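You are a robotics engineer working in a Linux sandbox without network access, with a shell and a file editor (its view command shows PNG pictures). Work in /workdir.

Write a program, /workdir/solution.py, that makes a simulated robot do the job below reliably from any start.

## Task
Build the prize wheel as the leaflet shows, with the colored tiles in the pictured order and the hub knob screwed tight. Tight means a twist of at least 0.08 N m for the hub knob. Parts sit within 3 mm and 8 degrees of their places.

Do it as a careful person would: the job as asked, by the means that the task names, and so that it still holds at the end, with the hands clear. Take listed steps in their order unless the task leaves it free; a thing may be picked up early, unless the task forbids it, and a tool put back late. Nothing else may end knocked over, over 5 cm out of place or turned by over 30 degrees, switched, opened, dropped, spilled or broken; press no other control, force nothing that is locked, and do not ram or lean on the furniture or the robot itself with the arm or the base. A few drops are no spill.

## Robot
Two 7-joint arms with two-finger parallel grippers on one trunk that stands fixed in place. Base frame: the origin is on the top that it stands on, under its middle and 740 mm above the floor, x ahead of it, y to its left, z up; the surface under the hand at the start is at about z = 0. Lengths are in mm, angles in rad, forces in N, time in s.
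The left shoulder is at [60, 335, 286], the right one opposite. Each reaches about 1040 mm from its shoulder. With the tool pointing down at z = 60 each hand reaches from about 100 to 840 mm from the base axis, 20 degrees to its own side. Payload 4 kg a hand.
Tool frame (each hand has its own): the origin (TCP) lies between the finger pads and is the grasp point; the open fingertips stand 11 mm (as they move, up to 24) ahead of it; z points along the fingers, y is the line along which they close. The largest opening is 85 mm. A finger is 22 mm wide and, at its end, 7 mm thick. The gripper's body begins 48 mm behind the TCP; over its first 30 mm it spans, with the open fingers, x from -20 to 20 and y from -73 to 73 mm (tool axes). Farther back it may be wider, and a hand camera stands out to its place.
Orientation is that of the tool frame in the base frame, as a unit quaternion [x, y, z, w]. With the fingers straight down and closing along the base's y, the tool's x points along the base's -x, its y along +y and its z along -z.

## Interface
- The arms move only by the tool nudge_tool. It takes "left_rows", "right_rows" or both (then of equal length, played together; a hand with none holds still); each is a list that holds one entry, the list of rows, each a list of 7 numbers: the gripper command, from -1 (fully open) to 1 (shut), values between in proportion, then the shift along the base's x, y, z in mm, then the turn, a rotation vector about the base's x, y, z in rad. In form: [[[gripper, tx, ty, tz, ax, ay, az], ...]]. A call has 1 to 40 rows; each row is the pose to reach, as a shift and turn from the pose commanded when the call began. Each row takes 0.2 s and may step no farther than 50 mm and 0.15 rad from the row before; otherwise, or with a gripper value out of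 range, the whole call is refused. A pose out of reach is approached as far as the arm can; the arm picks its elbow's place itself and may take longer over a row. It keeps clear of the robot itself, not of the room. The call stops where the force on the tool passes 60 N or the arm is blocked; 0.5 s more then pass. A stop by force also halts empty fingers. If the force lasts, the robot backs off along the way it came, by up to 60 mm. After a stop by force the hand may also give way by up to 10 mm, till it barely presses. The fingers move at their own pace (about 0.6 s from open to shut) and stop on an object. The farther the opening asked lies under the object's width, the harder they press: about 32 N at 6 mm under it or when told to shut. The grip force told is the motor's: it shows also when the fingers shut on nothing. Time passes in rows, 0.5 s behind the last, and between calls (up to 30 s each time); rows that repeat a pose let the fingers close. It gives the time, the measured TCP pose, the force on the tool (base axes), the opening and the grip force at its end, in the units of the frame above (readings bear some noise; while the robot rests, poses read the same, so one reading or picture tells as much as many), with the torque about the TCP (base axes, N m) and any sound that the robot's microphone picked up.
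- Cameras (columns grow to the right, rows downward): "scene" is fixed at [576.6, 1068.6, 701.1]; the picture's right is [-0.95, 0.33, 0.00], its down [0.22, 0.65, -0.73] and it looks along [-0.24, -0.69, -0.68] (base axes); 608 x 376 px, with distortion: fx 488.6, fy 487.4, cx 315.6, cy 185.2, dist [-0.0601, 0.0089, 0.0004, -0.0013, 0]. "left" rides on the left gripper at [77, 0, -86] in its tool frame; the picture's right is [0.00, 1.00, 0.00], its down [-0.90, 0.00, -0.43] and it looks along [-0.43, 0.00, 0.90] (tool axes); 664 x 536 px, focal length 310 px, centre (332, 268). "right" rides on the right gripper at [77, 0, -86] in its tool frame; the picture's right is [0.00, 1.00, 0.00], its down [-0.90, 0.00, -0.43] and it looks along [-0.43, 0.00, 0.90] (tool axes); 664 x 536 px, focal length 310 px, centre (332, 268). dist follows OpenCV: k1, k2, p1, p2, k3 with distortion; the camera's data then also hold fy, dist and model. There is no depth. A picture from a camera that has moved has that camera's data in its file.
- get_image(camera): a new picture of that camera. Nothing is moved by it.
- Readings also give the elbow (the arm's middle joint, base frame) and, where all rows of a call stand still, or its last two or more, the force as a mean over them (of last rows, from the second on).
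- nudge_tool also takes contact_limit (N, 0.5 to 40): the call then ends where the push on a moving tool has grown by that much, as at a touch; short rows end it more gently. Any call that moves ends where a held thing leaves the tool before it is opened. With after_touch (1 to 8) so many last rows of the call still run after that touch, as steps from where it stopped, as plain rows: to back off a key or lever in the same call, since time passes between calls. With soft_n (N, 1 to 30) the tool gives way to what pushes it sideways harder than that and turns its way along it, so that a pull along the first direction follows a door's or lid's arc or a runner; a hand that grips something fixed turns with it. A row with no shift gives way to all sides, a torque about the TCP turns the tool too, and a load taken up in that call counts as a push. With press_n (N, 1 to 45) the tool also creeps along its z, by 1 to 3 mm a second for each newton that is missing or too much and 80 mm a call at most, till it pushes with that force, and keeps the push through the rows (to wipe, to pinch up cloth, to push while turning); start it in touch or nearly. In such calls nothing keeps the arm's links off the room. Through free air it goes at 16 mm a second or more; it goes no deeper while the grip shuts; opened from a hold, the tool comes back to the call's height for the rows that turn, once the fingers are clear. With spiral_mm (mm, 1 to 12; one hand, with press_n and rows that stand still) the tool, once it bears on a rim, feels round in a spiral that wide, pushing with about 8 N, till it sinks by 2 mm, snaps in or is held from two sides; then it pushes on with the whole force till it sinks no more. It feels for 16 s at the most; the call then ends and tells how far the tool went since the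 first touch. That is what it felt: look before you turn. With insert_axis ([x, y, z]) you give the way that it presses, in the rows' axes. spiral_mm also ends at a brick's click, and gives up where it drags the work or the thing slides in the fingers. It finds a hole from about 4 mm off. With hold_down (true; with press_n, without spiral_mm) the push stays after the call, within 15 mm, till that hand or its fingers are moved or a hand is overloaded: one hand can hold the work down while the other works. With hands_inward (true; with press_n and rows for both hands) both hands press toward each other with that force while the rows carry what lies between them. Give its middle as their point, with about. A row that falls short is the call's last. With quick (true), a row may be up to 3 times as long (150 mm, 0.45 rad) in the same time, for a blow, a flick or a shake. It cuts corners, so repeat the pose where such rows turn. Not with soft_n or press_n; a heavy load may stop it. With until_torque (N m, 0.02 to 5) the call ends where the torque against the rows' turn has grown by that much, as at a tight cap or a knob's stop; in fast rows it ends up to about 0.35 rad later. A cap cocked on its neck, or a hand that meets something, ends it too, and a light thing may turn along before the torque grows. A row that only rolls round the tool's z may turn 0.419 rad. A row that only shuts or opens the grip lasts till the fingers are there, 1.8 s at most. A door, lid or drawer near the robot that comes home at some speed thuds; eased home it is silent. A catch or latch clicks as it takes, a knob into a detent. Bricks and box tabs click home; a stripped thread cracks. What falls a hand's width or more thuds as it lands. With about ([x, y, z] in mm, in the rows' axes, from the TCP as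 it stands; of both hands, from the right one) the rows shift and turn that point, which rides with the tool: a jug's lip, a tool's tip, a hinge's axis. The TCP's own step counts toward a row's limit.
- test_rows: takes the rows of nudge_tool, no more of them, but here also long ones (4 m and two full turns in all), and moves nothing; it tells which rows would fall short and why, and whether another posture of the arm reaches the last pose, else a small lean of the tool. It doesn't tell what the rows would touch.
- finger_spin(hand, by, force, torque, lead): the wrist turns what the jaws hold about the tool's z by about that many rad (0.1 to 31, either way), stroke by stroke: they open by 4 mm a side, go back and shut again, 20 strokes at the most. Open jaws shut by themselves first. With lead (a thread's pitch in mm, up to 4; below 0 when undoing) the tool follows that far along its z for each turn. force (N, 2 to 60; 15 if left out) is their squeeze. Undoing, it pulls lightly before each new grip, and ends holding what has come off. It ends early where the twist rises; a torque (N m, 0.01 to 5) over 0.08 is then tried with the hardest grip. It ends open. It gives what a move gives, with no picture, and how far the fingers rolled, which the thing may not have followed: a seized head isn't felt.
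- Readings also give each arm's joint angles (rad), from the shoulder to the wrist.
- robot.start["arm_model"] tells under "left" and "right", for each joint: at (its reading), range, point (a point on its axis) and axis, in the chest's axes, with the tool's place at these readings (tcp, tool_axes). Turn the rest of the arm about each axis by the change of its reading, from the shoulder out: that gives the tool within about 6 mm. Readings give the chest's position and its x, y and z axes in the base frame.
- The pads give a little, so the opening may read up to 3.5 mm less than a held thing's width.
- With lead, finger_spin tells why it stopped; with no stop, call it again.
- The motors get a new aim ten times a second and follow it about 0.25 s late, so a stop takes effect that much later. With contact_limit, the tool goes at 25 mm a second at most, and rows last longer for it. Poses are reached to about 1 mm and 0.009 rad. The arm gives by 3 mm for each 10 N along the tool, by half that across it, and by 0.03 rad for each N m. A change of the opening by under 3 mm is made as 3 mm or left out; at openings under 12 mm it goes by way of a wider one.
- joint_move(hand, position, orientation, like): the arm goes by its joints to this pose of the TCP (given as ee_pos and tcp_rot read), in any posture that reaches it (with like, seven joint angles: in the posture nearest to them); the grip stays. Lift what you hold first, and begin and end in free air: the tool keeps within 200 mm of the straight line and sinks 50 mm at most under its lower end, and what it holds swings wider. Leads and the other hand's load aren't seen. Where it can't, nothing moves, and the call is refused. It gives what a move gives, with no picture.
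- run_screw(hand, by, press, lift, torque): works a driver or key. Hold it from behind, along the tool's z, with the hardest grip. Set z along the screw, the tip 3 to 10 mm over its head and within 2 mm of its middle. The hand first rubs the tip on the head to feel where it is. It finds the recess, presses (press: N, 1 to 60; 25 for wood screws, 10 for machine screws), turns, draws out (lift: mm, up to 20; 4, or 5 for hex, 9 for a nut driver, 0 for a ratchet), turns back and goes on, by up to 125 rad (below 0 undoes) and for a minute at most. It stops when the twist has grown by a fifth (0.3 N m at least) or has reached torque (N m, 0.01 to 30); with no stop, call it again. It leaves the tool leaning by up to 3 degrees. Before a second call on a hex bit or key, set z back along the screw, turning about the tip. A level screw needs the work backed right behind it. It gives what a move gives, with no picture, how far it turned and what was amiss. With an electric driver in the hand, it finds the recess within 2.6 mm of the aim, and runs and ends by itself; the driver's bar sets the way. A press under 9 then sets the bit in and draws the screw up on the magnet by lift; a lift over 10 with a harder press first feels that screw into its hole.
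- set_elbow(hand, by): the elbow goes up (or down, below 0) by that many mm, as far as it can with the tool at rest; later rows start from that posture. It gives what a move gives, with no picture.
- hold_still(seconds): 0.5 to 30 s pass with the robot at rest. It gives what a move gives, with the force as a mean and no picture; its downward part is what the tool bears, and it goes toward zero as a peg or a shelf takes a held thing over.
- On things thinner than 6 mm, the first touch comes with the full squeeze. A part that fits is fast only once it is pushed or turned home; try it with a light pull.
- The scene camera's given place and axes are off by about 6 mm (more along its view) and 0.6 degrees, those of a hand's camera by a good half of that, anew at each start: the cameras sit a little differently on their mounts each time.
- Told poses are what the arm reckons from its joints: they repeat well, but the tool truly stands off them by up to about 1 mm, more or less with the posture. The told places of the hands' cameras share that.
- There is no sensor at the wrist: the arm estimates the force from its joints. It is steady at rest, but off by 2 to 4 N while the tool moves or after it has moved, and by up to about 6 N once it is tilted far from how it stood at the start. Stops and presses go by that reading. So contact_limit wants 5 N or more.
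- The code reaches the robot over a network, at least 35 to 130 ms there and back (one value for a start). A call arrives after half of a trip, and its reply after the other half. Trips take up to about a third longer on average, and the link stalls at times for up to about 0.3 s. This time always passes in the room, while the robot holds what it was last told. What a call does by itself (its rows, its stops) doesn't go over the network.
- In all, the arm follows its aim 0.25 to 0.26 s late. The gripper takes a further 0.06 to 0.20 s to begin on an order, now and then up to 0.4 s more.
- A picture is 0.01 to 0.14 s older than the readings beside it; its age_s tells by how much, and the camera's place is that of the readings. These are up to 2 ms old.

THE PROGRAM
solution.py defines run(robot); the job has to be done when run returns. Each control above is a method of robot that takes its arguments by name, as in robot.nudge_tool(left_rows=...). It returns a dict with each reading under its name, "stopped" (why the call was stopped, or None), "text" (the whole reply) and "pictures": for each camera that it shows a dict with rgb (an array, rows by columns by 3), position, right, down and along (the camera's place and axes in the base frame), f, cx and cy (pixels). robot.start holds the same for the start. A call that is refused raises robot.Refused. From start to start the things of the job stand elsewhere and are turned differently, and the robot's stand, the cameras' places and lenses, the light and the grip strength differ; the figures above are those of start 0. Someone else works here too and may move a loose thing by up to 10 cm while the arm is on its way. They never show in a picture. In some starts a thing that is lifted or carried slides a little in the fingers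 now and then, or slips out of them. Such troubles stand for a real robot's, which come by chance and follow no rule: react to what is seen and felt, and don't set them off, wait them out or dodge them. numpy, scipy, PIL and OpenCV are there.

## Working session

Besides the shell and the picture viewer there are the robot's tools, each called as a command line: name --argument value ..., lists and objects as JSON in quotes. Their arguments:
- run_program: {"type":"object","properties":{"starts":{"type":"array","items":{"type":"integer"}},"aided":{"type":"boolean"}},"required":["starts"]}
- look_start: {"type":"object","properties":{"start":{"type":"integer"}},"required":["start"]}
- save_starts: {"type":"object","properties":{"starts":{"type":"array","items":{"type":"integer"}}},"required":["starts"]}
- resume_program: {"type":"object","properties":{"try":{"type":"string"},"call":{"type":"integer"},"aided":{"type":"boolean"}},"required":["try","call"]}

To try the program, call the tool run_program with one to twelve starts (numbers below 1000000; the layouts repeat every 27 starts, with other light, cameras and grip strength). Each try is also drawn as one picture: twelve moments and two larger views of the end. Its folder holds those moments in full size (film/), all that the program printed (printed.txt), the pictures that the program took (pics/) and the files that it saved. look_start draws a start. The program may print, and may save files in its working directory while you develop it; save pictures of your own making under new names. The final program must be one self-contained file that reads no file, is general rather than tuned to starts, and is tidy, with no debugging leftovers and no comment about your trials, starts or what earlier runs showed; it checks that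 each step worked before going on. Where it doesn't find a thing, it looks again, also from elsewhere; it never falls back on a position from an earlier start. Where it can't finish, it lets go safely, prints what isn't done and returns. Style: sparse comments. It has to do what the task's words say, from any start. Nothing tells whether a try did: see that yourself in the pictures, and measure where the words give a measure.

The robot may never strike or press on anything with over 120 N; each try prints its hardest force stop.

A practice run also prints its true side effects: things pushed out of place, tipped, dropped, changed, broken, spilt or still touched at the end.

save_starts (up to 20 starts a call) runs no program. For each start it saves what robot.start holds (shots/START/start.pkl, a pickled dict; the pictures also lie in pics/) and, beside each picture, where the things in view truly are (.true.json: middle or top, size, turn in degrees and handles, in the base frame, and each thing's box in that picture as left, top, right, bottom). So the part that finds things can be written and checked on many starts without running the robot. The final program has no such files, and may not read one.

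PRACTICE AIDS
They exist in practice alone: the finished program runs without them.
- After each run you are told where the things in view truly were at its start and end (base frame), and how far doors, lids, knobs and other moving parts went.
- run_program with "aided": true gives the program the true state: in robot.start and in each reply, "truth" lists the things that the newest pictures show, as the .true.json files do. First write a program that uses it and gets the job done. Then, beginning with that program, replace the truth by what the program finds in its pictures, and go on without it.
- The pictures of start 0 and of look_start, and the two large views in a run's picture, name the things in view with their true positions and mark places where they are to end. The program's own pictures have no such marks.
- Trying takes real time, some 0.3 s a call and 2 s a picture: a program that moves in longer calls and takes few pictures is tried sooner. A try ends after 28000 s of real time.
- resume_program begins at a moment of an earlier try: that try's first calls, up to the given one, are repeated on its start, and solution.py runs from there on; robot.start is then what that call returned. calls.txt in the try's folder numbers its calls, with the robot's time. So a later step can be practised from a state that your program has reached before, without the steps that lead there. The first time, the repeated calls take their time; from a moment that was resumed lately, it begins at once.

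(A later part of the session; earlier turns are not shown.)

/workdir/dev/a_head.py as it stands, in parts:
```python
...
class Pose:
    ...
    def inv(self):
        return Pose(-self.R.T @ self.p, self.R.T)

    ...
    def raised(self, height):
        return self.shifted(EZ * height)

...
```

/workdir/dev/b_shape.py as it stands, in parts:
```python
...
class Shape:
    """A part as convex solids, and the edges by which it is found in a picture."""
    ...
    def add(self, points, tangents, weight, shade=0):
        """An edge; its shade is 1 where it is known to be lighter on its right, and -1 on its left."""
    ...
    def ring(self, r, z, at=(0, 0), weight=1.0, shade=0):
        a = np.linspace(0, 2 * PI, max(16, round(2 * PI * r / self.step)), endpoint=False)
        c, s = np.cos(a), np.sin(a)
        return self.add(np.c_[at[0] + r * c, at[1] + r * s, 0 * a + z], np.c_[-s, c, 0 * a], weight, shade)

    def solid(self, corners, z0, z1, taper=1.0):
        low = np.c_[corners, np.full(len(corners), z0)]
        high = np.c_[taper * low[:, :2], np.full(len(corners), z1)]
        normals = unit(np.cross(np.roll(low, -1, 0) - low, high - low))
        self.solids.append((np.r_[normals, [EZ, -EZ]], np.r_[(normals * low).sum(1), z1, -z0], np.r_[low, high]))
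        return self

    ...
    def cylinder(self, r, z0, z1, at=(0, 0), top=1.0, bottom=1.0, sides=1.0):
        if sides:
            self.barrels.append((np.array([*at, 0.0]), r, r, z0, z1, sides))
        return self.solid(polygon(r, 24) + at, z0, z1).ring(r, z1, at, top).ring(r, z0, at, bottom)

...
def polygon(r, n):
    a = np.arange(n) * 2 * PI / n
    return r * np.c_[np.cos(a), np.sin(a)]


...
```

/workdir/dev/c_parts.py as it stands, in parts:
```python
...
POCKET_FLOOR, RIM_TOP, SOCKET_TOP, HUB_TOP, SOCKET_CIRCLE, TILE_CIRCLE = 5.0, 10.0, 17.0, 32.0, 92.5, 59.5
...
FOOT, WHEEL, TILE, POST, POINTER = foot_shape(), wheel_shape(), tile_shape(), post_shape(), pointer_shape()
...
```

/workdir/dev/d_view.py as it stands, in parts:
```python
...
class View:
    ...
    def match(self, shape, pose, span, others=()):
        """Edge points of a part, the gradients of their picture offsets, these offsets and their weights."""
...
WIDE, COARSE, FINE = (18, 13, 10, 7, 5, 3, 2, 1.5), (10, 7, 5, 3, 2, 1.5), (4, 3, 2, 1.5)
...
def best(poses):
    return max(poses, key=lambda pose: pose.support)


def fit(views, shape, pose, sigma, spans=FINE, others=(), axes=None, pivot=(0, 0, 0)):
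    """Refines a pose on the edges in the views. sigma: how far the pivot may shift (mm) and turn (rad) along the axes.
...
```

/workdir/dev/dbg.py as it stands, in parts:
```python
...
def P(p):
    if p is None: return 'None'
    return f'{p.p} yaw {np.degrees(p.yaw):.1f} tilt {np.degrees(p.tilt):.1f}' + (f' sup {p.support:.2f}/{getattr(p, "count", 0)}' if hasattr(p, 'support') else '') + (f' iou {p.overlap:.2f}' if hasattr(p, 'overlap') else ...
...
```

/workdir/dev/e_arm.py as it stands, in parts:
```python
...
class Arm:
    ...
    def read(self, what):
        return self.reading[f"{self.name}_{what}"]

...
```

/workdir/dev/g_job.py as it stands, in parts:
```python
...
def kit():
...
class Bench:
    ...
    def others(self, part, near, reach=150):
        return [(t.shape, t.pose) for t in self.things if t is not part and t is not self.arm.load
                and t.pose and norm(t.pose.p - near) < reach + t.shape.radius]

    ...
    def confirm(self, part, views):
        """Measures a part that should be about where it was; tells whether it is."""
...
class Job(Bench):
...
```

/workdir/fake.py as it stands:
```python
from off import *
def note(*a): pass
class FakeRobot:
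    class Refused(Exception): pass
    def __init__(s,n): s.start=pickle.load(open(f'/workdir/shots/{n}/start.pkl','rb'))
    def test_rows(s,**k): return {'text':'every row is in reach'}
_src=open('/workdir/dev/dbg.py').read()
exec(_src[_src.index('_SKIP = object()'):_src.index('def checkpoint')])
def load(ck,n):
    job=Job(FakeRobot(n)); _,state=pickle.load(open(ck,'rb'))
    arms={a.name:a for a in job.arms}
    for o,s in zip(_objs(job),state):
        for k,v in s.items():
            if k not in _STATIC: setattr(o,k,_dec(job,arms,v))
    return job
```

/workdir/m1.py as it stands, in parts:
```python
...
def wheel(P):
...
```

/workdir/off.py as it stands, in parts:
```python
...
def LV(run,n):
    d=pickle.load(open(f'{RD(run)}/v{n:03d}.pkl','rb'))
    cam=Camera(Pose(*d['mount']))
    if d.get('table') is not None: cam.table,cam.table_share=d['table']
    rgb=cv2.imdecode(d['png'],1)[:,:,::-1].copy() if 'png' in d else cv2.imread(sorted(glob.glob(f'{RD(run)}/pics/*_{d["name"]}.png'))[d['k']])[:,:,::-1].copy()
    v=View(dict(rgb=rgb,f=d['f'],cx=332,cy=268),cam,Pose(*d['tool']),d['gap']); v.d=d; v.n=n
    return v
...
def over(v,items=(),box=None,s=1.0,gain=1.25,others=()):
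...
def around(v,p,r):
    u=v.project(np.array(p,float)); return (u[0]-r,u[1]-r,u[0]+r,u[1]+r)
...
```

View /workdir/v/a.png

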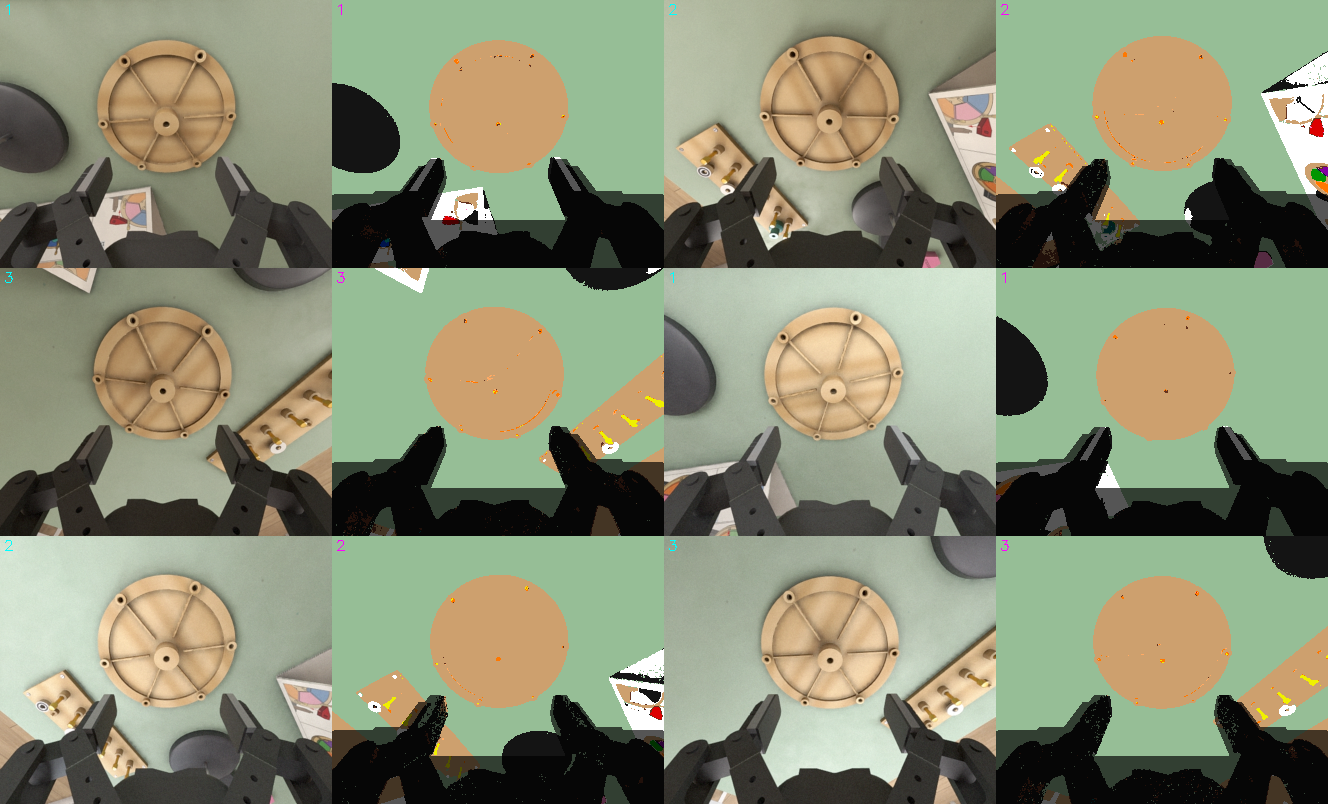

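```bash
cd /workdir; grep -n "CHECKPOINT" runs/046_start112/log.txt | tail -3; sed -n '/CHECKPOINT.*purple/,$p' runs/046_start112/log.txt | cut -c1-170 | head -60
```

```text
71:[247 v47] CHECKPOINT 159 blue tile
92:[304 v61] CHECKPOINT 205 yellow tile
107:[340 v69] CHECKPOINT 230 purple tile
[340 v69] CHECKPOINT 230 purple tile
[340 v69] plan purple tile 6.14 [ 0.    0.   20.92] yaw -90.0 tilt 180.0 49
[344 v70] confirm purple tile [200.34  27.23   5.94] yaw 129.3 tilt 0.0 sup 0.97/177 0.97
[345 v71] confirm purple tile [200.19  27.15   6.  ] yaw 129.2 tilt 0.1 sup 0.90/353 0.93
[349 v72] taken purple tile [200.29  26.66   6.08] yaw 129.2 tilt 0.0 sup 0.69/143 [ 0.   -0.22  0.48]
[357 v73] held purple tile 0.05 0.48 [-1.1  -0.14  1.43] [ -0.56 -23.84  -1.89] [-0.  0.  0.]
[357 v73] confirm wheel [436.28 329.15  25.43] yaw -121.7 tilt 1.7 sup 0.88/448 0.88
[358 v74] held purple tile 0.05 0.45 [ 0.35 -0.39  1.54] [ 0.07  4.94 -2.01] [ 0.01  0.01 -0.02]
[358 v74] confirm wheel [436.21 329.13  25.32] yaw -121.7 tilt 1.6 sup 0.84/437 0.84
[362 v74] touch purple tile [0.22 0.09 3.98] [0.7, -0.3, 0.3]
[362 v75] held purple tile 0.42 0.62 [ 0.04 -0.52  4.43] [  0.19 -11.1    1.04] [0.05 0.07 0.01]
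[362 v75] in purple tile True [ 0.78  0.1  -0.28] yaw -0.9 tilt 10.8
[364 v76] held purple tile 0.44 0.51 [ 0.15 -0.18  0.35] [0.08 1.3  0.31] [ 0.01  0.04 -0.06]
[364 v76] confirm wheel [436.54 328.89  25.25] yaw -122.1 tilt 1.1 sup 0.78/460 0.78
[365 v77] held purple tile 0.53 0.53 [ 0.22  0.03 -0.45] [-0.01 -0.37  0.03] [ 0.01 -0.05  0.06]
[365 v77] confirm wheel [436.7  329.06  25.41] yaw -122.2 tilt 1.1 sup 0.86/489 0.86
[369 v77] touch purple tile [ 0.37 -0.38 -1.45] [-0.4, 0.5, -0.4]
[371 v77] press purple tile 7 [ 1.07 -0.28 -4.65] [-2.4, 0.8, 6.6]
[371 v78] held purple tile 0.65 0.65 [ 0.05 -0.    0.03] [-0.  0. -0.] [-0.    0.01  0.  ]
[371 v78] in purple tile True [-0.56 -0.96 -4.8 ] yaw -0.3 tilt 0.6
[377 v80] confirm wheel [436.76 328.93  25.24] yaw -123.1 tilt 0.7 sup 0.86/1303 0.84
[377 v80] inspect purple tile 0.62 0.80 [ 2.29 -0.93  1.65] 1.01
[377 v80] TROUBLE the purple tile can't be taken up
[386 v82] confirm wheel [436.68 328.89  24.99] yaw -123.1 tilt 0.7 sup 0.89/1405 0.90
[386 v82] plan wheel 0.20 [ 0.    0.   36.23] yaw 60.0 tilt 180.0 34
[390 v83] confirm wheel [436.53 328.91  25.16] yaw -123.0 tilt 0.8 sup 0.91/679 0.91
[391 v84] confirm wheel [436.58 328.96  25.03] yaw -123.0 tilt 0.8 sup 0.89/1294 0.88
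[395 v85] taken wheel [436.66 329.37  25.2 ] yaw -122.9 tilt 0.6 sup 0.58/394 [-0.26 -0.03 -0.22]
[407 v87] confirm wheel [363.43 286.65  25.5 ] yaw -133.3 tilt 1.2 sup 0.65/1405 0.63
[412 v89] recognise purple tile True [378.97 344.85  39.38] yaw 78.4 tilt 3.6
[420 v89] tamp purple tile 12 [ 1.25 -0.15  1.01] [-1.0, 0.3, 11.9]
[428 v91] confirm wheel [363.64 286.46  25.37] yaw -132.3 tilt 1.0 sup 0.89/1160 0.88
[428 v91] inspect purple tile 0.83 0.74 [ 2.3   0.61 -0.13] 1.42
[428 v91] TROUBLE the purple tile can't be taken up
[436 v93] confirm wheel [363.28 286.38  24.94] yaw -132.3 tilt 1.1 sup 0.90/1347 0.90
[436 v93] plan wheel 1.11 [ 0.    0.   36.23] yaw 60.0 tilt 180.0 34
[438 v94] confirm wheel [363.48 286.26  25.16] yaw -132.3 tilt 1.0 sup 0.90/680 0.89
[440 v95] confirm wheel [363.34 286.52  25.26] yaw -132.3 tilt 1.1 sup 0.86/1294 0.87
[444 v96] taken wheel [363.86 287.01  25.28] yaw -132.0 tilt 0.8 sup 0.55/395 [-0.04  0.06  0.23]
[455 v98] confirm wheel [428.58 324.94  25.28] yaw -142.6 tilt 0.9 sup 0.63/1381 0.65
[460 v100] recognise purple tile True [449.92 381.9   35.23] yaw 69.1 tilt 0.0
[460 v100] TROUBLE the purple tile can't be taken up
[469 v102] confirm wheel [428.25 325.04  24.9 ] yaw -140.3 tilt 0.9 sup 0.89/1363 0.89
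[469 v102] plan wheel 0.04 [ 0.    0.   36.23] yaw 60.0 tilt 180.0 34
[471 v103] confirm wheel [428.98 325.18  25.29] yaw -140.3 tilt 0.8 sup 0.90/678 0.90
[473 v104] confirm wheel [428.71 325.09  25.34] yaw -140.3 tilt 0.8 sup 0.87/1305 0.87
[477 v105] taken wheel [429.13 325.46  25.29] yaw -140.3 tilt 0.6 sup 0.56/394 [0.02 0.06 0.22]
[489 v107] confirm wheel [355.9  283.13  25.  ] yaw -150.5 tilt 1.0 sup 0.64/1383 0.62
[494 v109] recognise purple tile True [385.1  335.38  37.03] yaw 61.9 tilt 0.0
[502 v109] tamp purple tile 12 [ 0.59 -0.4  -2.47] [-0.1, -0.5, 11.5]
[510 v111] confirm wheel [356.19 282.79  25.38] yaw -147.6 tilt 0.9 sup 0.65/1182 0.69
[510 v111] inspect purple tile 0.98 0.74 [-2.86  0.93 -0.68] 2.27
[510 v111] TROUBLE the purple tile can't be taken up
[519 v113] confirm wheel [356.3  282.73  25.25] yaw -145.3 tilt 0.8 sup 0.89/1376 0.89
[519 v113] plan wheel 1.71 [ 0.    0.   36.23] yaw 60.0 tilt 180.0 34
[521 v114] confirm wheel [356.45 282.86  25.23] yaw -145.3 tilt 0.8 sup 0.91/672 0.91
[522 v115] confirm wheel [356.33 282.79  25.18] yaw -145.3 tilt 0.8 sup 0.89/1293 0.87
[527 v116] taken wheel [356.53 283.58  25.07] yaw -145.3 tilt 0.6 sup 0.56/373 [-0.89  0.02 -0.28]
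[535 v116] TROUBLE the purple tile can't be taken up
```

```bash
cd /workdir; sed -n '/CHECKPOINT.*green/,$p' runs/046_start126/log.txt | cut -c1-170 | head -50
```

```text
[389 v76] CHECKPOINT 256 green tile
[389 v76] plan green tile 13.02 [-0.   -3.04 21.36] yaw -90.0 tilt 155.0 49
[393 v77] confirm green tile [219.3  239.01   5.49] yaw 133.9 tilt 0.1 sup 0.84/172 0.85
[394 v78] confirm green tile [219.29 239.02   5.24] yaw 134.0 tilt 0.1 sup 0.71/351 0.72
[399 v79] taken green tile [219.28 239.06   5.35] yaw 133.9 tilt 0.3 sup 0.72/148 [ 0.36 -0.09 -0.35]
[404 v80] held green tile 0.23 0.68 [ 1.07 -0.29  1.81] [ 0.08 -1.33  0.38] [-0.12  0.07 -0.  ]
[404 v80] confirm wheel [399.36 358.77  23.86] yaw -134.1 tilt 1.4 sup 0.84/340 0.83
[406 v81] held green tile 0.71 0.70 [ 0.13 -0.03 -0.18] [0.08 0.07 0.06] [ 0.04 -0.    0.01]
[406 v81] confirm wheel [399.26 358.7   23.88] yaw -134.2 tilt 1.4 sup 0.83/341 0.83
[410 v81] touch green tile [ 0.11 -0.6   0.98] [-3.4, 1.6, 1.4]
[410 v82] held green tile 0.59 0.70 [ 0.18 -0.08  0.39] [ 0.19 -1.24  0.26] [ 0.   -0.01  0.05]
[410 v82] in green tile True [-0.15 -0.18  0.61] yaw -0.3 tilt 1.2
[416 v84] confirm wheel [399.67 358.51  23.99] yaw -134.2 tilt 0.5 sup 0.89/1091 0.90
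[416 v84] inspect green tile 0.86 0.78 [1.72 1.98 1.47] 3.11
[416 v84] TROUBLE the green tile can't be taken up
[426 v86] confirm wheel [399.36 358.75  24.  ] yaw -134.1 tilt 0.5 sup 0.87/1327 0.88
[426 v86] plan wheel 0.25 [ 0.    0.   36.23] yaw -120.0 tilt 180.0 34
[429 v87] confirm wheel [399.79 358.84  24.03] yaw -134.2 tilt 0.6 sup 0.87/638 0.87
[430 v88] confirm wheel [399.76 358.87  23.75] yaw -134.2 tilt 0.6 sup 0.88/1176 0.88
[435 v89] taken wheel [400.38 358.98  23.51] yaw -134.2 tilt 0.5 sup 0.85/376 [-0.31 -0.01  0.05]
[446 v91] confirm wheel [357.27 286.04  23.86] yaw -139.2 tilt 0.4 sup 0.61/1308 0.62
[452 v93] recognise green tile True [324.27 335.13  36.96] yaw 126.1 tilt 0.0
[452 v93] TROUBLE the green tile can't be taken up
[460 v95] confirm wheel [357.3  285.85  23.81] yaw -141.6 tilt 0.4 sup 0.78/1315 0.87
[460 v95] plan wheel 2.13 [ 0.    0.   36.23] yaw -120.0 tilt 180.0 34
[462 v96] confirm wheel [356.97 285.8   23.79] yaw -141.6 tilt 0.4 sup 0.86/652 0.87
[463 v97] confirm wheel [357.17 285.71  23.78] yaw -141.6 tilt 0.4 sup 0.82/1204 0.88
[467 v98] taken wheel [357.46 286.01  23.79] yaw -141.3 tilt 0.4 sup 0.52/371 [-0.18  0.01  0.32]
[479 v100] confirm wheel [395.29 352.85  23.92] yaw -152.0 tilt 0.5 sup 0.60/1235 0.60
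[484 v102] recognise green tile True [369.56 406.9   39.1 ] yaw 118.9 tilt 0.0
[484 v102] TROUBLE the green tile can't be taken up
[493 v104] confirm wheel [395.23 352.91  23.82] yaw -149.7 tilt 0.6 sup 0.82/1303 0.89
[493 v104] plan wheel 0.08 [ 0.    0.   36.23] yaw -120.0 tilt 180.0 34
[495 v105] confirm wheel [394.79 352.75  23.57] yaw -149.6 tilt 0.6 sup 0.88/623 0.88
[496 v106] confirm wheel [394.99 352.81  23.52] yaw -149.7 tilt 0.5 sup 0.83/1180 0.87
[500 v107] taken wheel [395.29 352.68  23.52] yaw -149.9 tilt 0.5 sup 0.82/378 [ 0.03  0.02 -0.07]
[512 v109] confirm wheel [352.78 278.32  24.02] yaw -155.1 tilt 0.5 sup 0.62/1365 0.64
[517 v111] recognise green tile True [335.39 335.1   38.24] yaw 111.0 tilt 5.0
[517 v111] TROUBLE the green tile can't be taken up
[525 v113] confirm wheel [352.65 278.31  23.86] yaw -157.6 tilt 0.5 sup 0.85/1304 0.90
[525 v113] plan wheel 2.26 [ 0.    0.   36.23] yaw -120.0 tilt 180.0 34
[527 v114] confirm wheel [352.79 278.14  23.76] yaw -157.6 tilt 0.4 sup 0.86/639 0.86
[529 v115] confirm wheel [352.84 278.2   23.85] yaw -157.6 tilt 0.4 sup 0.86/1201 0.88
[533 v116] taken wheel [352.93 278.12  23.75] yaw -157.6 tilt 0.5 sup 0.84/379 [-0.24 -0.02  0.4 ]
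[541 v116] TROUBLE the green tile can't be taken up
```

```bash
cd /workdir; sed -n '/CHECKPOINT.*washer/,$p' runs/046_start119/log.txt | cut -c1-170 | head -50; grep "recognise \(washer\|knob\)" runs/046_start119/log.txt | head -3
```

```text
[726 v158] CHECKPOINT 587 washer
[726 v158]     unreachable [375.76 619.03  51.26] yaw 19.2 tilt 146.1 [-2.14 -0.83 -1.86  2.09 -0.35  0.87  1.69] [-0.63  1.    0.    1.29  0.16  1.43  0.22] left hand wo
[726 v158]     unreachable [370.26 617.11  51.56] yaw 19.2 tilt 146.1 [-2.14 -0.83 -1.86  2.09 -0.35  0.87  1.69] [-0.63  0.98  0.    1.32  0.17  1.41  0.22] left hand wo
[726 v158]     unreachable [374.27 618.51  52.22] yaw 19.2 tilt 151.1 [-2.14 -0.83 -1.86  2.09 -0.35  0.87  1.69] [-0.64  0.93  0.    1.39  0.15  1.31  0.23] left hand wo
[726 v158]     unreachable [368.76 616.59  52.01] yaw 19.2 tilt 151.1 [-2.14 -0.83 -1.86  2.09 -0.35  0.87  1.69] [-0.64  0.92  0.    1.42  0.15  1.29  0.23] left hand wo
[726 v158] plan knob 22.35 [-20.5    0.   -14.99] yaw 180.0 tilt 75.0 17.80
[736 v159] confirm knob [370.62 617.17  26.47] yaw 161.9 tilt 138.7 sup 0.78/172 0.77
[738 v160] confirm knob [370.66 617.36  26.47] yaw 161.5 tilt 138.3 sup 0.69/331 0.69
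[742 v161] taken knob [370.76 618.45  26.82] yaw 161.2 tilt 138.3 sup 0.30/113 [ 0.74 -0.49  2.38]
[743 v161]     unreachable [500.42 539.38  33.85] yaw -30.1 tilt 155.2 [-2.91 -1.32 -1.79  1.52 -0.57  1.32  1.02] [-0.7   0.74  0.    1.93 -0.95  0.51  2.08] left hand w
[743 v161]     unreachable [507.53 546.86  33.85] yaw -60.1 tilt 155.2 [-2.91 -1.32 -1.79  1.52 -0.57  1.32  1.02] [-0.71  0.84  0.    1.65 -0.59  0.83  2.21] left hand w
[743 v161]     unreachable [517.43 549.77  33.85] yaw -90.1 tilt 155.2 [-2.91 -1.32 -1.79  1.52 -0.57  1.32  1.02] [-0.66  0.96  0.    1.36 -0.38  1.13  2.44] left hand w
[743 v161]     unreachable [506.51 548.99  31.1 ] yaw -22.0 tilt 141.3 [-2.91 -1.32 -1.79  1.52 -0.57  1.32  1.02] [-0.78  1.04  0.    1.33 -0.57  1.26  1.6 ] left hand w
[754 v161]     left set_elbow {'hand': 'left', 'by': 300} F [-1.3, 0.7, -2.7] gap 17.20 ['left hand out of reach, approached as far as the arm can: row 1']
[754 v162] held knob 0.66 0.89 [-0.12 -0.12  1.38] [-2.27 -2.25 -1.06] [-1.69 -0.1  -0.82]
[762 v162]     unreachable [391.33 628.14  37.3 ] yaw 105.0 tilt 180.0 [-2.83 -0.72 -2.44  1.7   0.03  0.77 -1.35] [-0.74  0.7   0.    1.85  0.    0.59 -1.1 ] left hand w
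[762 v162]     unreachable [391.33 628.14  37.3 ] yaw 135.0 tilt 180.0 [-2.83 -0.72 -2.44  1.7   0.03  0.77 -1.35] [-0.74  0.7   0.    1.85  0.    0.59 -1.62] left hand w
[762 v162]     unreachable [391.33 628.14  37.3 ] yaw 75.0 tilt 180.0 [-2.83 -0.72 -2.44  1.7   0.03  0.77 -1.35] [-0.74  0.7   0.    1.85  0.    0.59 -0.57] left hand wo
[762 v162]     unreachable [391.33 628.14  37.3 ] yaw 165.0 tilt 180.0 [-2.83 -0.72 -2.44  1.7   0.03  0.77 -1.35] [-0.74  0.7   0.    1.85  0.    0.59 -2.14] left hand w
[762 v162]     unreachable [391.33 628.14  37.3 ] yaw -15.0 tilt 180.0 [-2.83 -0.72 -2.44  1.7   0.03  0.77 -1.35] [-0.74  0.7   0.    1.85  0.    0.59  1.  ] left hand w
[762 v162]     unreachable [391.33 628.14  37.3 ] yaw -45.0 tilt 180.0 [-2.83 -0.72 -2.44  1.7   0.03  0.77 -1.35] [-0.74  0.7   0.    1.85  0.    0.59  1.52] left hand w
[762 v162]     unreachable [391.33 628.14  37.3 ] yaw -75.0 tilt 180.0 [-2.83 -0.72 -2.44  1.7   0.03  0.77 -1.35] [-0.74  0.7   0.    1.85  0.    0.59  2.04] left hand w
[762 v162]     unreachable [391.33 628.14  37.3 ] yaw -105.0 tilt 180.0 [-2.83 -0.72 -2.44  1.7   0.03  0.77 -1.35] [-0.74  0.7   0.    1.85  0.    0.59  2.57] left hand 
[762 v162]     unreachable [391.79 626.42  37.22] yaw 105.0 tilt 175.0 [-2.83 -0.72 -2.44  1.7   0.03  0.77 -1.35] [-0.68  0.68  0.    1.9   0.16  0.53 -1.29] left hand w
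[762 v162]     unreachable [392.58 626.88  37.22] yaw 135.0 tilt 175.0 [-2.83 -0.72 -2.44  1.7   0.03  0.77 -1.35] [-0.67  0.7   0.    1.84  0.15  0.61 -1.81] left hand w
[762 v162]     unreachable [393.04 627.68  37.22] yaw 165.0 tilt 175.0 [-2.83 -0.72 -2.44  1.7   0.03  0.77 -1.35] [-0.68  0.72  0.    1.8   0.11  0.68 -2.29] left hand w
[762 v162]     unreachable [390.87 626.42  37.22] yaw 75.0 tilt 175.0 [-2.83 -0.72 -2.44  1.7   0.03  0.77 -1.35] [-0.7   0.67  0.    1.94  0.11  0.47 -0.71] left hand wo
[762 v162]     unreachable [391.33 628.14  37.3 ] yaw 105.0 tilt 180.0 [-2.83 -0.72 -2.44  1.7   0.03  0.77 -1.35] [-0.74  0.7   0.    1.85  0.    0.59 -1.1 ] left hand w
[762 v162]     unreachable [391.33 628.14  37.3 ] yaw 135.0 tilt 180.0 [-2.83 -0.72 -2.44  1.7   0.03  0.77 -1.35] [-0.74  0.7   0.    1.85  0.    0.59 -1.62] left hand w
[762 v162]     unreachable [391.33 628.14  37.3 ] yaw 75.0 tilt 180.0 [-2.83 -0.72 -2.44  1.7   0.03  0.77 -1.35] [-0.74  0.7   0.    1.85  0.    0.59 -0.57] left hand wo
[762 v162]     unreachable [391.33 628.14  37.3 ] yaw 165.0 tilt 180.0 [-2.83 -0.72 -2.44  1.7   0.03  0.77 -1.35] [-0.74  0.7   0.    1.85  0.    0.59 -2.14] left hand w
[762 v162]     unreachable [391.33 628.14  37.3 ] yaw -15.0 tilt 180.0 [-2.83 -0.72 -2.44  1.7   0.03  0.77 -1.35] [-0.74  0.7   0.    1.85  0.    0.59  1.  ] left hand w
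[762 v162]     unreachable [391.33 628.14  37.3 ] yaw -45.0 tilt 180.0 [-2.83 -0.72 -2.44  1.7   0.03  0.77 -1.35] [-0.74  0.7   0.    1.85  0.    0.59  1.52] left hand w
[762 v162]     unreachable [391.33 628.14  37.3 ] yaw -75.0 tilt 180.0 [-2.83 -0.72 -2.44  1.7   0.03  0.77 -1.35] [-0.74  0.7   0.    1.85  0.    0.59  2.04] left hand w
[762 v162]     unreachable [391.33 628.14  37.3 ] yaw -105.0 tilt 180.0 [-2.83 -0.72 -2.44  1.7   0.03  0.77 -1.35] [-0.74  0.7   0.    1.85  0.    0.59  2.57] left hand 
[762 v162]     unreachable [391.79 626.42  37.22] yaw 105.0 tilt 175.0 [-2.83 -0.72 -2.44  1.7   0.03  0.77 -1.35] [-0.68  0.68  0.    1.9   0.16  0.53 -1.29] left hand w
[762 v162]     unreachable [392.58 626.88  37.22] yaw 135.0 tilt 175.0 [-2.83 -0.72 -2.44  1.7   0.03  0.77 -1.35] [-0.67  0.7   0.    1.84  0.15  0.61 -1.81] left hand w
[762 v162]     unreachable [390.87 626.42  37.22] yaw 75.0 tilt 175.0 [-2.83 -0.72 -2.44  1.7   0.03  0.77 -1.35] [-0.7   0.67  0.    1.94  0.11  0.47 -0.71] left hand wo
[762 v162]     unreachable [393.04 627.68  37.22] yaw 165.0 tilt 175.0 [-2.83 -0.72 -2.44  1.7   0.03  0.77 -1.35] [-0.68  0.72  0.    1.8   0.11  0.68 -2.29] left hand w
[762 v162]     unreachable [391.33 628.14  37.3 ] yaw 105.0 tilt 180.0 [-2.83 -0.72 -2.44  1.7   0.03  0.77 -1.35] [-0.74  0.7   0.    1.85  0.    0.59 -1.1 ] left hand w
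[762 v162]     unreachable [391.33 628.14  37.3 ] yaw 135.0 tilt 180.0 [-2.83 -0.72 -2.44  1.7   0.03  0.77 -1.35] [-0.74  0.7   0.    1.85  0.    0.59 -1.62] left hand w
[762 v162]     unreachable [391.33 628.14  37.3 ] yaw 75.0 tilt 180.0 [-2.83 -0.72 -2.44  1.7   0.03  0.77 -1.35] [-0.74  0.7   0.    1.85  0.    0.59 -0.57] left hand wo
[762 v162]     unreachable [391.33 628.14  37.3 ] yaw 165.0 tilt 180.0 [-2.83 -0.72 -2.44  1.7   0.03  0.77 -1.35] [-0.74  0.7   0.    1.85  0.    0.59 -2.14] left hand w
[762 v162]     unreachable [391.33 628.14  37.3 ] yaw -15.0 tilt 180.0 [-2.83 -0.72 -2.44  1.7   0.03  0.77 -1.35] [-0.74  0.7   0.    1.85  0.    0.59  1.  ] left hand w
[762 v162]     unreachable [391.33 628.14  37.3 ] yaw -45.0 tilt 180.0 [-2.83 -0.72 -2.44  1.7   0.03  0.77 -1.35] [-0.74  0.7   0.    1.85  0.    0.59  1.52] left hand w
[762 v162]     unreachable [391.33 628.14  37.3 ] yaw -75.0 tilt 180.0 [-2.83 -0.72 -2.44  1.7   0.03  0.77 -1.35] [-0.74  0.7   0.    1.85  0.    0.59  2.04] left hand w
[762 v162]     unreachable [391.33 628.14  37.3 ] yaw -105.0 tilt 180.0 [-2.83 -0.72 -2.44  1.7   0.03  0.77 -1.35] [-0.74  0.7   0.    1.85  0.    0.59  2.57] left hand 
[762 v162]     unreachable [391.79 626.42  37.22] yaw 105.0 tilt 175.0 [-2.83 -0.72 -2.44  1.7   0.03  0.77 -1.35] [-0.68  0.68  0.    1.9   0.16  0.53 -1.29] left hand w
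[762 v162]     unreachable [392.58 626.88  37.22] yaw 135.0 tilt 175.0 [-2.83 -0.72 -2.44  1.7   0.03  0.77 -1.35] [-0.67  0.7   0.    1.84  0.15  0.61 -1.81] left hand w
[762 v162]     unreachable [390.87 626.42  37.22] yaw 75.0 tilt 175.0 [-2.83 -0.72 -2.44  1.7   0.03  0.77 -1.35] [-0.7   0.67  0.    1.94  0.11  0.47 -0.71] left hand wo
[65 v10] recognise washer True [391.33 628.14  16.93] yaw 45.0 tilt 0.0
[65 v10] recognise knob True [370.49 617.19  26.48] yaw 161.7 tilt 138.9
[819 v171] recognise washer True [385.72 625.27  18.94] yaw 61.0 tilt 49.2
```

```bash
cd /workdir; grep -c set_elbow runs/04[0-6]*/log.txt; grep -n "set_elbow\|joint_move\|CHECKP\|plan" runs/046_start119/log.txt | sed -n '18,50p' | cut -c1-150; python3 - <<'E'
import pickle
st=pickle.load(open('shots/27/start.pkl','rb'))
print(st['arm_model']['left']['range'])
E
cat > t6.py <<'E'
from fake import *
ims=[]
for run,ns,nm in (('046_start126',(81,82,83,84),'green tile'),('046_start112',(77,78,79,80),'purple tile')):
    for n in ns:
        v=LV(run,n); th={a:Pose(b,c) for a,b,c in v.d['things']}
        seat=th['wheel']*[t for t in kit()[3] if t.name==nm][0].seat
        ims.append(cv2.resize(over(v,box=around(v,seat.p,110),s=2),(380,380)))
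cv2.imwrite('v/a.png',np.vstack([np.hstack(ims[i:i+4]) for i in range(0,8,4)]))
E
python3 t6.py
```

```text
runs/040_start87/log.txt:4
runs/041_start87/log.txt:5
runs/042_start87/log.txt:1
runs/043_start87/log.txt:1
runs/044_start87/log.txt:1
runs/045_start87/log.txt:2
runs/046_start112/log.txt:1
runs/046_start116/log.txt:1
runs/046_start119/log.txt:39
runs/046_start125/log.txt:1
runs/046_start126/log.txt:2
runs/046_start129/log.txt:3
runs/046_start132/log.txt:2
runs/046_start133/log.txt:1
145:[426 v96] CHECKPOINT 318 orange tile
146:[426 v96] plan orange tile 10.88 [ 0.    4.63 21.02] yaw 90.0 tilt 150.0 49
151:[461 v100]     left set_elbow {'hand': 'left', 'by': 300} F [-0.9, 0.4, 0.1] gap 85.20 ['left hand out of reach, approached as far as the arm can:
152:[465 v101]     left set_elbow {'hand': 'left', 'by': 300} F [0.3, -0.8, -1.7] gap 85.20 ['left hand out of reach, approached as far as the arm can
154:[465 v102] plan orange tile 10.04 [ 0.    0.   20.92] yaw 90.0 tilt 180.0 49
155:[469 v102]     left set_elbow {'hand': 'left', 'by': 300} F [-0.5, -0.6, -0.3] gap 60.40 ['left hand out of reach, approached as far as the arm ca
159:[482 v105]     left set_elbow {'hand': 'left', 'by': 300} F [-0.6, -1.1, 0.4] gap 48.80 ['left hand out of reach, approached as far as the arm can
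170:[495 v110] CHECKPOINT 369 peg
173:[495 v110] plan peg 3.79 [ 0.    0.   31.29] yaw -120.0 tilt 180.0 9.60
174:[500 v110]     left set_elbow {'hand': 'left', 'by': 300} F [0.9, -0.7, -0.1] gap 20.40 ['left hand out of reach, approached as far as the arm can
178:[512 v113]     left set_elbow {'hand': 'left', 'by': 300} F [0.3, 0.0, 0.1] gap 9.50 ['left hand out of reach, approached as far as the arm can: r
189:[527 v118] CHECKPOINT 399 peg
191:[527 v118] plan peg 2.72 [ 0.    0.   31.29] yaw -120.0 tilt 180.0 9.60
192:[532 v118]     left set_elbow {'hand': 'left', 'by': 300} F [0.4, 0.6, -0.4] gap 20.10 ['left hand out of reach, approached as far as the arm can:
196:[544 v121]     left set_elbow {'hand': 'left', 'by': 300} F [-0.7, -0.7, 1.0] gap 9.50 ['left hand out of reach, approached as far as the arm can:
207:[558 v126] CHECKPOINT 427 peg
209:[558 v126] plan peg 2.65 [ 0.    0.   31.29] yaw -120.0 tilt 180.0 9.60
210:[563 v126]     left set_elbow {'hand': 'left', 'by': 300} F [0.3, 0.1, -0.4] gap 20.10 ['left hand out of reach, approached as far as the arm can:
214:[575 v129]     left set_elbow {'hand': 'left', 'by': 300} F [0.4, -0.1, 0.8] gap 9.50 ['left hand out of reach, approached as far as the arm can: 
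225:[589 v134] CHECKPOINT 455 peg
227:[589 v134] plan peg 2.72 [ 0.    0.   31.29] yaw -120.0 tilt 180.0 9.60
228:[594 v134]     left set_elbow {'hand': 'left', 'by': 300} F [0.1, 0.4, -0.3] gap 20.40 ['left hand out of reach, approached as far as the arm can:
233:[607 v137]     left set_elbow {'hand': 'left', 'by': 300} F [-0.4, -0.1, 0.5] gap 9.50 ['left hand out of reach, approached as far as the arm can:
244:[622 v142] CHECKPOINT 485 peg
257:[622 v142] plan peg 17.48 [ -7.79 -13.49  24.97] yaw -120.0 tilt 150.0 9.60
273:[674 v150] CHECKPOINT 536 peg
286:[674 v150] plan peg 17.33 [ -7.79 -13.49  24.97] yaw -120.0 tilt 150.0 9.60
302:[726 v158] CHECKPOINT 587 washer
307:[726 v158] plan knob 22.35 [-20.5    0.   -14.99] yaw 180.0 tilt 75.0 17.80
315:[754 v161]     left set_elbow {'hand': 'left', 'by': 300} F [-1.3, 0.7, -2.7] gap 17.20 ['left hand out of reach, approached as far as the arm can
354:[777 v162]     left set_elbow {'hand': 'left', 'by': 300} F [0.2, -0.4, 0.3] gap 85.20 ['left hand out of reach, approached as far as the arm can:
355:[780 v163]     left set_elbow {'hand': 'left', 'by': 300} F [-0.5, -1.2, 0.7] gap 85.20 ['left hand out of reach, approached as far as the arm can
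357:[780 v164] plan wheel 0.37 [ 0.    0.   36.23] yaw 180.0 tilt 180.0 34
[[-3.05433, 3.05433], [-2.19911, 2.19911], [-3.05433, 3.05433], [0.03491, 2.53073], [-3.05433, 3.05433], [-2.04204, 2.04204], [-3.05433, 3.05433]]
```

View /workdir/v/a.png

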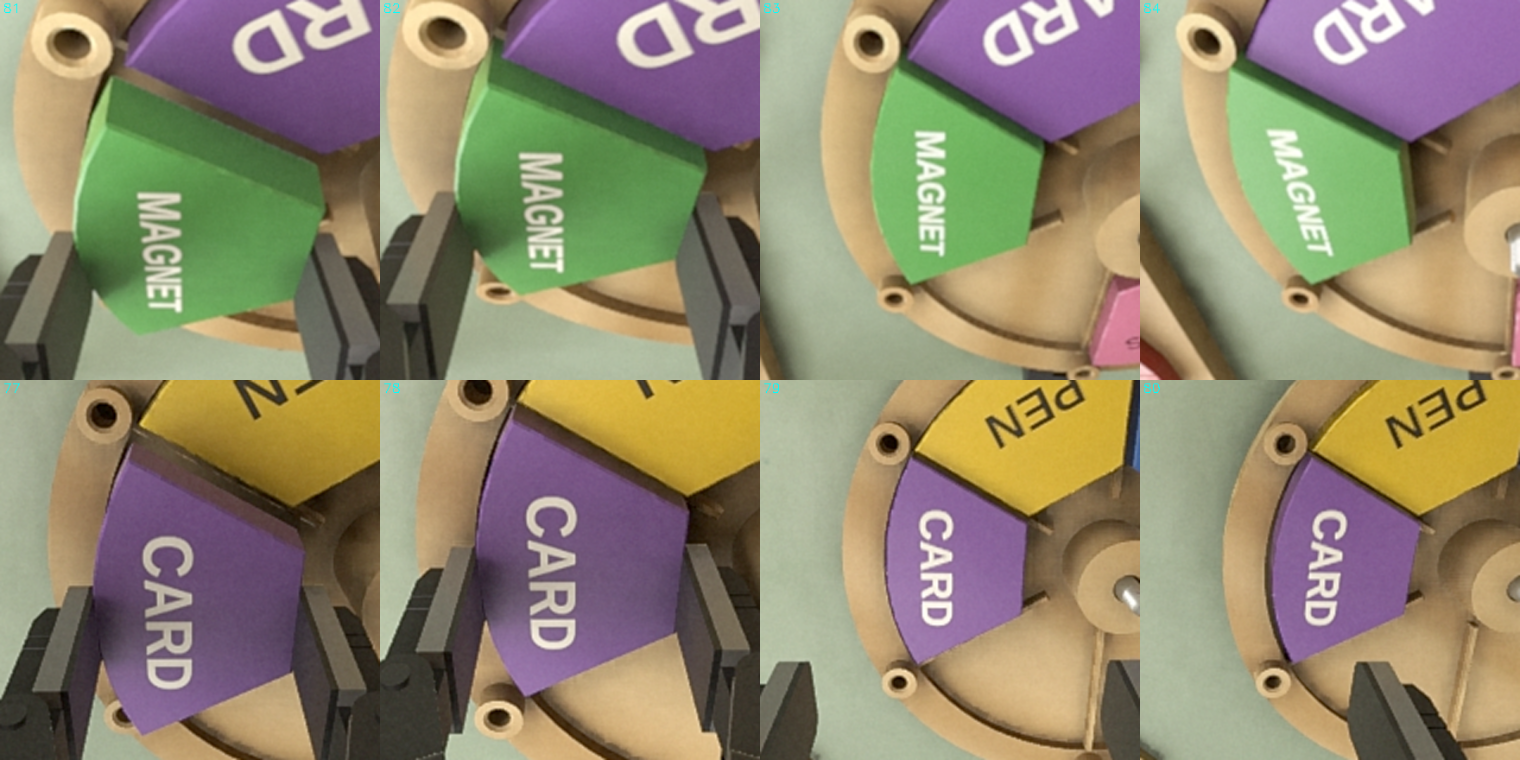

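```bash
cd /workdir; cat > t7.py <<'E'
from fake import *
import re
from multiprocessing import Pool
def wheel2():
    s = Shape(3).solid(polygon(100, 24), 0, RIM_TOP).ring(100, RIM_TOP).ring(84.7, RIM_TOP, weight=0.5)
    s.step = 1.4
    s.cylinder(17, POCKET_FLOOR, HUB_TOP, bottom=0.3, sides=0.5).ring(4.25, HUB_TOP)
    for at in polygon(SOCKET_CIRCLE, 6):
        s.cylinder(6.75, RIM_TOP, SOCKET_TOP, at, bottom=0, sides=0).ring(3.2, SOCKET_TOP, at)
    return s
W2=wheel2()
cases=[]
for d in sorted(glob.glob('runs/046*')):
    seen=set()
    for l in open(d+'/log.txt'):
        m=re.match(r'\[\d+ v(\d+)\] inspect (\w+ tile)',l)
        if m and m[2] not in seen: seen.add(m[2]); cases.append((d[5:],int(m[1]),m[2]))
def one(c):
    run,n,nm=c
    views=[LV(run,n-1),LV(run,n)]
    job=Job(FakeRobot(27))
    for t,(a,p,R) in zip(job.things,views[1].d['things']): t.pose=Pose(p,R); t.sure=True
    part=[t for t in job.tiles if t.name==nm][0]
    for t in job.steps[:job.steps.index(part)]: t.done=True
    job.confirm(job.wheel,views)
    seat=job.seat(part); out=f'{run[9:]} {nm[:6]:6}'
    for W,droop,sxy in ((WHEEL,0.01,0.7),(W2,0.01,0.7),(W2,0.05,1.5)):
        job.wheel.shape=W
        pose = best(fit(views, TILE, seat.raised(h), [sxy,sxy,2,droop,droop,0.03], COARSE[2:], job.others(part, seat.p)) for h in (0,4))
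        o=seat.inv()*pose
        out+=f' | {pose.support:.2f} {o.p[0]:5.1f}{o.p[1]:5.1f}{o.p[2]:5.1f} t{np.degrees(o.tilt):4.1f}'
    return out
with Pool(4) as p: print('\n'.join(p.map(one,cases)))
E
nproc; python3 t7.py
```

```text
2
112 pink t | 0.89   0.0 -0.2 -0.4 t 0.4 | 1.00   0.0 -0.2 -0.4 t 0.4 | 1.00   0.0 -0.1 -0.3 t 0.6
112 blue t | 0.97  -0.8 -0.1 -0.4 t 0.1 | 0.98  -0.8 -0.1 -0.4 t 0.1 | 0.98  -0.8 -0.1 -0.4 t 0.1
112 yellow | 0.99  -0.4 -0.1 -0.4 t 0.7 | 0.99  -0.4 -0.1 -0.4 t 0.7 | 0.99  -0.4 -0.2 -0.5 t 1.3
112 purple | 0.62  -0.8 -2.3  1.7 t 1.0 | 0.59  -0.8 -2.3  1.7 t 1.1 | 0.92  -0.7 -3.9  4.6 t 5.2
119 pink t | 1.00  -0.9  0.2 -0.1 t 0.3 | 1.00  -0.9  0.2 -0.1 t 0.3 | 1.00  -0.9  0.2 -0.1 t 0.5
119 blue t | 0.79   0.5  1.0  0.2 t 0.1 | 1.00   0.5  1.3  0.5 t 0.2 | 0.99   0.5  1.4  0.6 t 0.3
119 yellow | 1.00   0.1  0.2 -0.4 t 0.6 | 1.00   0.1  0.2 -0.4 t 0.6 | 1.00   0.1  0.2 -0.5 t 1.1
119 purple | 0.94  -0.3  0.0 -0.4 t 0.4 | 0.94  -0.3  0.0 -0.3 t 0.4 | 0.93  -0.4  0.1 -0.6 t 0.9
119 green  | 0.98  -0.8 -0.3 -0.0 t 0.4 | 0.99  -0.8 -0.3 -0.0 t 0.4 | 1.00  -0.8 -0.4  0.0 t 0.5
119 orange | 0.87  -0.5  0.2  0.3 t 0.6 | 1.00  -0.4 -0.0 -0.0 t 0.5 | 1.00  -0.4 -0.0  0.1 t 1.1
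125 pink t | 0.98  -0.6  0.1 -0.1 t 0.2 | 1.00  -0.6  0.1 -0.0 t 0.1 | 1.00  -0.6  0.1 -0.0 t 0.3
125 blue t | 0.85  -0.3  0.2  0.2 t 0.4 | 0.91  -0.4  0.3  0.3 t 0.5 | 0.91  -0.4  0.3  0.2 t 0.9
125 yellow | 0.85  -0.8  0.3  0.3 t 0.7 | 1.00  -0.8  0.3  0.2 t 0.7 | 1.00  -0.8  0.2  0.0 t 1.2
125 purple | 0.77  -0.2  0.1 -0.0 t 0.4 | 0.94  -0.2  0.1 -0.1 t 0.4 | 0.94  -0.2  0.1 -0.1 t 0.7
125 green  | 1.00  -0.4  0.0 -0.4 t 0.1 | 1.00  -0.4  0.0 -0.4 t 0.1 | 1.00  -0.4 -0.0 -0.4 t 0.2
125 orange | 0.97  -1.2 -0.3 -0.2 t 0.3 | 1.00  -1.2 -0.3 -0.2 t 0.3 | 1.00  -1.2 -0.3 -0.2 t 0.5
126 pink t | 0.99  -0.0 -0.3 -0.1 t 0.1 | 0.99  -0.0 -0.3 -0.1 t 0.1 | 0.99  -0.0 -0.3 -0.1 t 0.2
126 blue t | 0.93  -0.4  0.3  0.9 t 0.1 | 0.99  -0.4  0.3  0.7 t 0.1 | 0.99  -0.4  0.3  0.8 t 0.2
126 yellow | 0.80  -0.4  0.8  0.4 t 0.5 | 1.00  -0.4  0.7  0.3 t 0.5 | 1.00  -0.4  0.7  0.2 t 0.8
126 purple | 0.79  -0.4 -0.4  0.5 t 0.6 | 0.97  -0.4 -0.4  0.5 t 0.5 | 0.98  -0.4 -0.4  0.4 t 0.7
126 green  | 0.86   0.2 -2.6  1.5 t 3.1 | 0.87   0.3 -2.5  1.3 t 2.8 | 1.00  -0.1 -3.2  2.2 t 4.1
129 pink t | 1.00  -0.4  0.3 -0.2 t 0.4 | 1.00  -0.4  0.3 -0.2 t 0.4 | 1.00  -0.4  0.3 -0.2 t 0.8
129 blue t | 0.87  -0.2 -0.2  0.2 t 0.7 | 1.00  -0.2 -0.1  0.1 t 0.7 | 0.99  -0.2 -0.1  0.1 t 0.9
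129 yellow | 1.00  -0.2 -0.1 -0.2 t 0.4 | 1.00  -0.2 -0.1 -0.2 t 0.4 | 1.00  -0.2 -0.1 -0.2 t 0.6
129 purple | 0.80  -0.3 -0.5  0.1 t 0.8 | 0.99  -0.2 -0.6  0.3 t 0.8 | 1.00  -0.2 -0.7  0.4 t 1.1
129 green  | 1.00  -0.1  0.0 -0.5 t 0.2 | 1.00  -0.1  0.0 -0.5 t 0.2 | 1.00  -0.1  0.0 -0.5 t 0.3
129 orange | 0.89  -0.7 -0.2 -0.1 t 0.3 | 1.00  -0.7 -0.2 -0.1 t 0.3 | 1.00  -0.7 -0.2 -0.0 t 0.6
132 pink t | 1.00  -0.5 -0.4 -0.8 t 0.0 | 1.00  -0.5 -0.4 -0.8 t 0.0 | 1.00  -0.5 -0.4 -0.8 t 0.1
132 blue t | 0.92  -0.4  0.1  0.2 t 0.4 | 1.00  -0.4  0.1  0.2 t 0.4 | 1.00  -0.4  0.2  0.3 t 0.6
132 yellow | 0.95  -0.6  0.1 -0.8 t 0.7 | 0.96  -0.6  0.1 -0.8 t 0.7 | 0.96  -0.6  0.1 -0.9 t 1.1
132 purple | 0.93  -0.5 -0.5  0.2 t 0.5 | 1.00  -0.4 -0.1 -0.1 t 0.6 | 1.00  -0.4 -0.2  0.1 t 1.0
132 green  | 1.00  -0.7  0.1 -0.5 t 0.2 | 1.00  -0.7  0.1 -0.5 t 0.2 | 1.00  -0.7  0.0 -0.5 t 0.4
132 orange | 0.96  -0.6 -0.0 -0.3 t 0.5 | 0.98  -0.6 -0.0 -0.3 t 0.5 | 0.98  -0.6 -0.0 -0.3 t 0.6
```

```bash
cd /workdir; cat > t6.py <<'E'
from fake import *
exec(open('t7.py').read().split('cases=[]')[0])
run='046_start112'; ims=[]
for n in (80,91,111):
    views=[LV(run,n-1),LV(run,n)]
    job=Job(FakeRobot(27)); job.wheel.shape=W2
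    for t,(a,p,R) in zip(job.things,views[1].d['things']): t.pose=Pose(p,R); t.sure=True
    part=job.tiles[3]
    for t in job.steps[:job.steps.index(part)]: t.done=True
    job.confirm(job.wheel,views); seat=job.seat(part); oth=job.others(part,seat.p)
    print(P(job.wheel.pose),[P(fit([v],W2,job.wheel.pose,[.1,.1,.1,0,0,.1],COARSE,job.others(job.wheel,seat.p))) for v in views])
    pose = best(fit(views, TILE, seat.raised(h), [1.5,1.5,2,.05,.05,0.03], COARSE[2:], oth) for h in (0,4))
    print(P(seat.inv()*pose),pose.support)
    for v in views: ims.append(cv2.resize(over(v,[(TILE,seat)],box=around(v,seat.p,75),s=3,others=oth),(450,450)))
cv2.imwrite('v/a.png',np.vstack([np.hstack(ims[i::2]) for i in range(2)]))
E
python3 t6.py
```

```text
[436.76 328.93  25.24] yaw -123.0 tilt 0.7 ['[436.69 328.96  25.21] yaw -123.0 tilt 0.7 sup 0.88/666', '[436.85 328.87  25.25] yaw -123.0 tilt 0.7 sup 0.85/555']
[-0.7  -3.88  4.58] yaw -0.2 tilt 5.2 0.9307692307692308
[363.64 286.46  25.37] yaw -132.3 tilt 1.1 ['[363.6  286.48  25.37] yaw -132.2 tilt 1.1 sup 0.89/567', '[363.68 286.44  25.37] yaw -132.3 tilt 1.1 sup 0.88/493']
[ 0.34 -3.34  2.26] yaw -0.8 tilt 4.3 0.996031746031746
[356.19 282.79  25.39] yaw -147.7 tilt 0.9 ['[356.07 282.71  25.44] yaw -145.3 tilt 0.9 sup 0.90/570', '[356.3  282.86  25.3 ] yaw -147.7 tilt 0.9 sup 0.71/505']
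[-0.49  3.06 -0.77] yaw 2.2 tilt 0.8 0.9801587301587301
```

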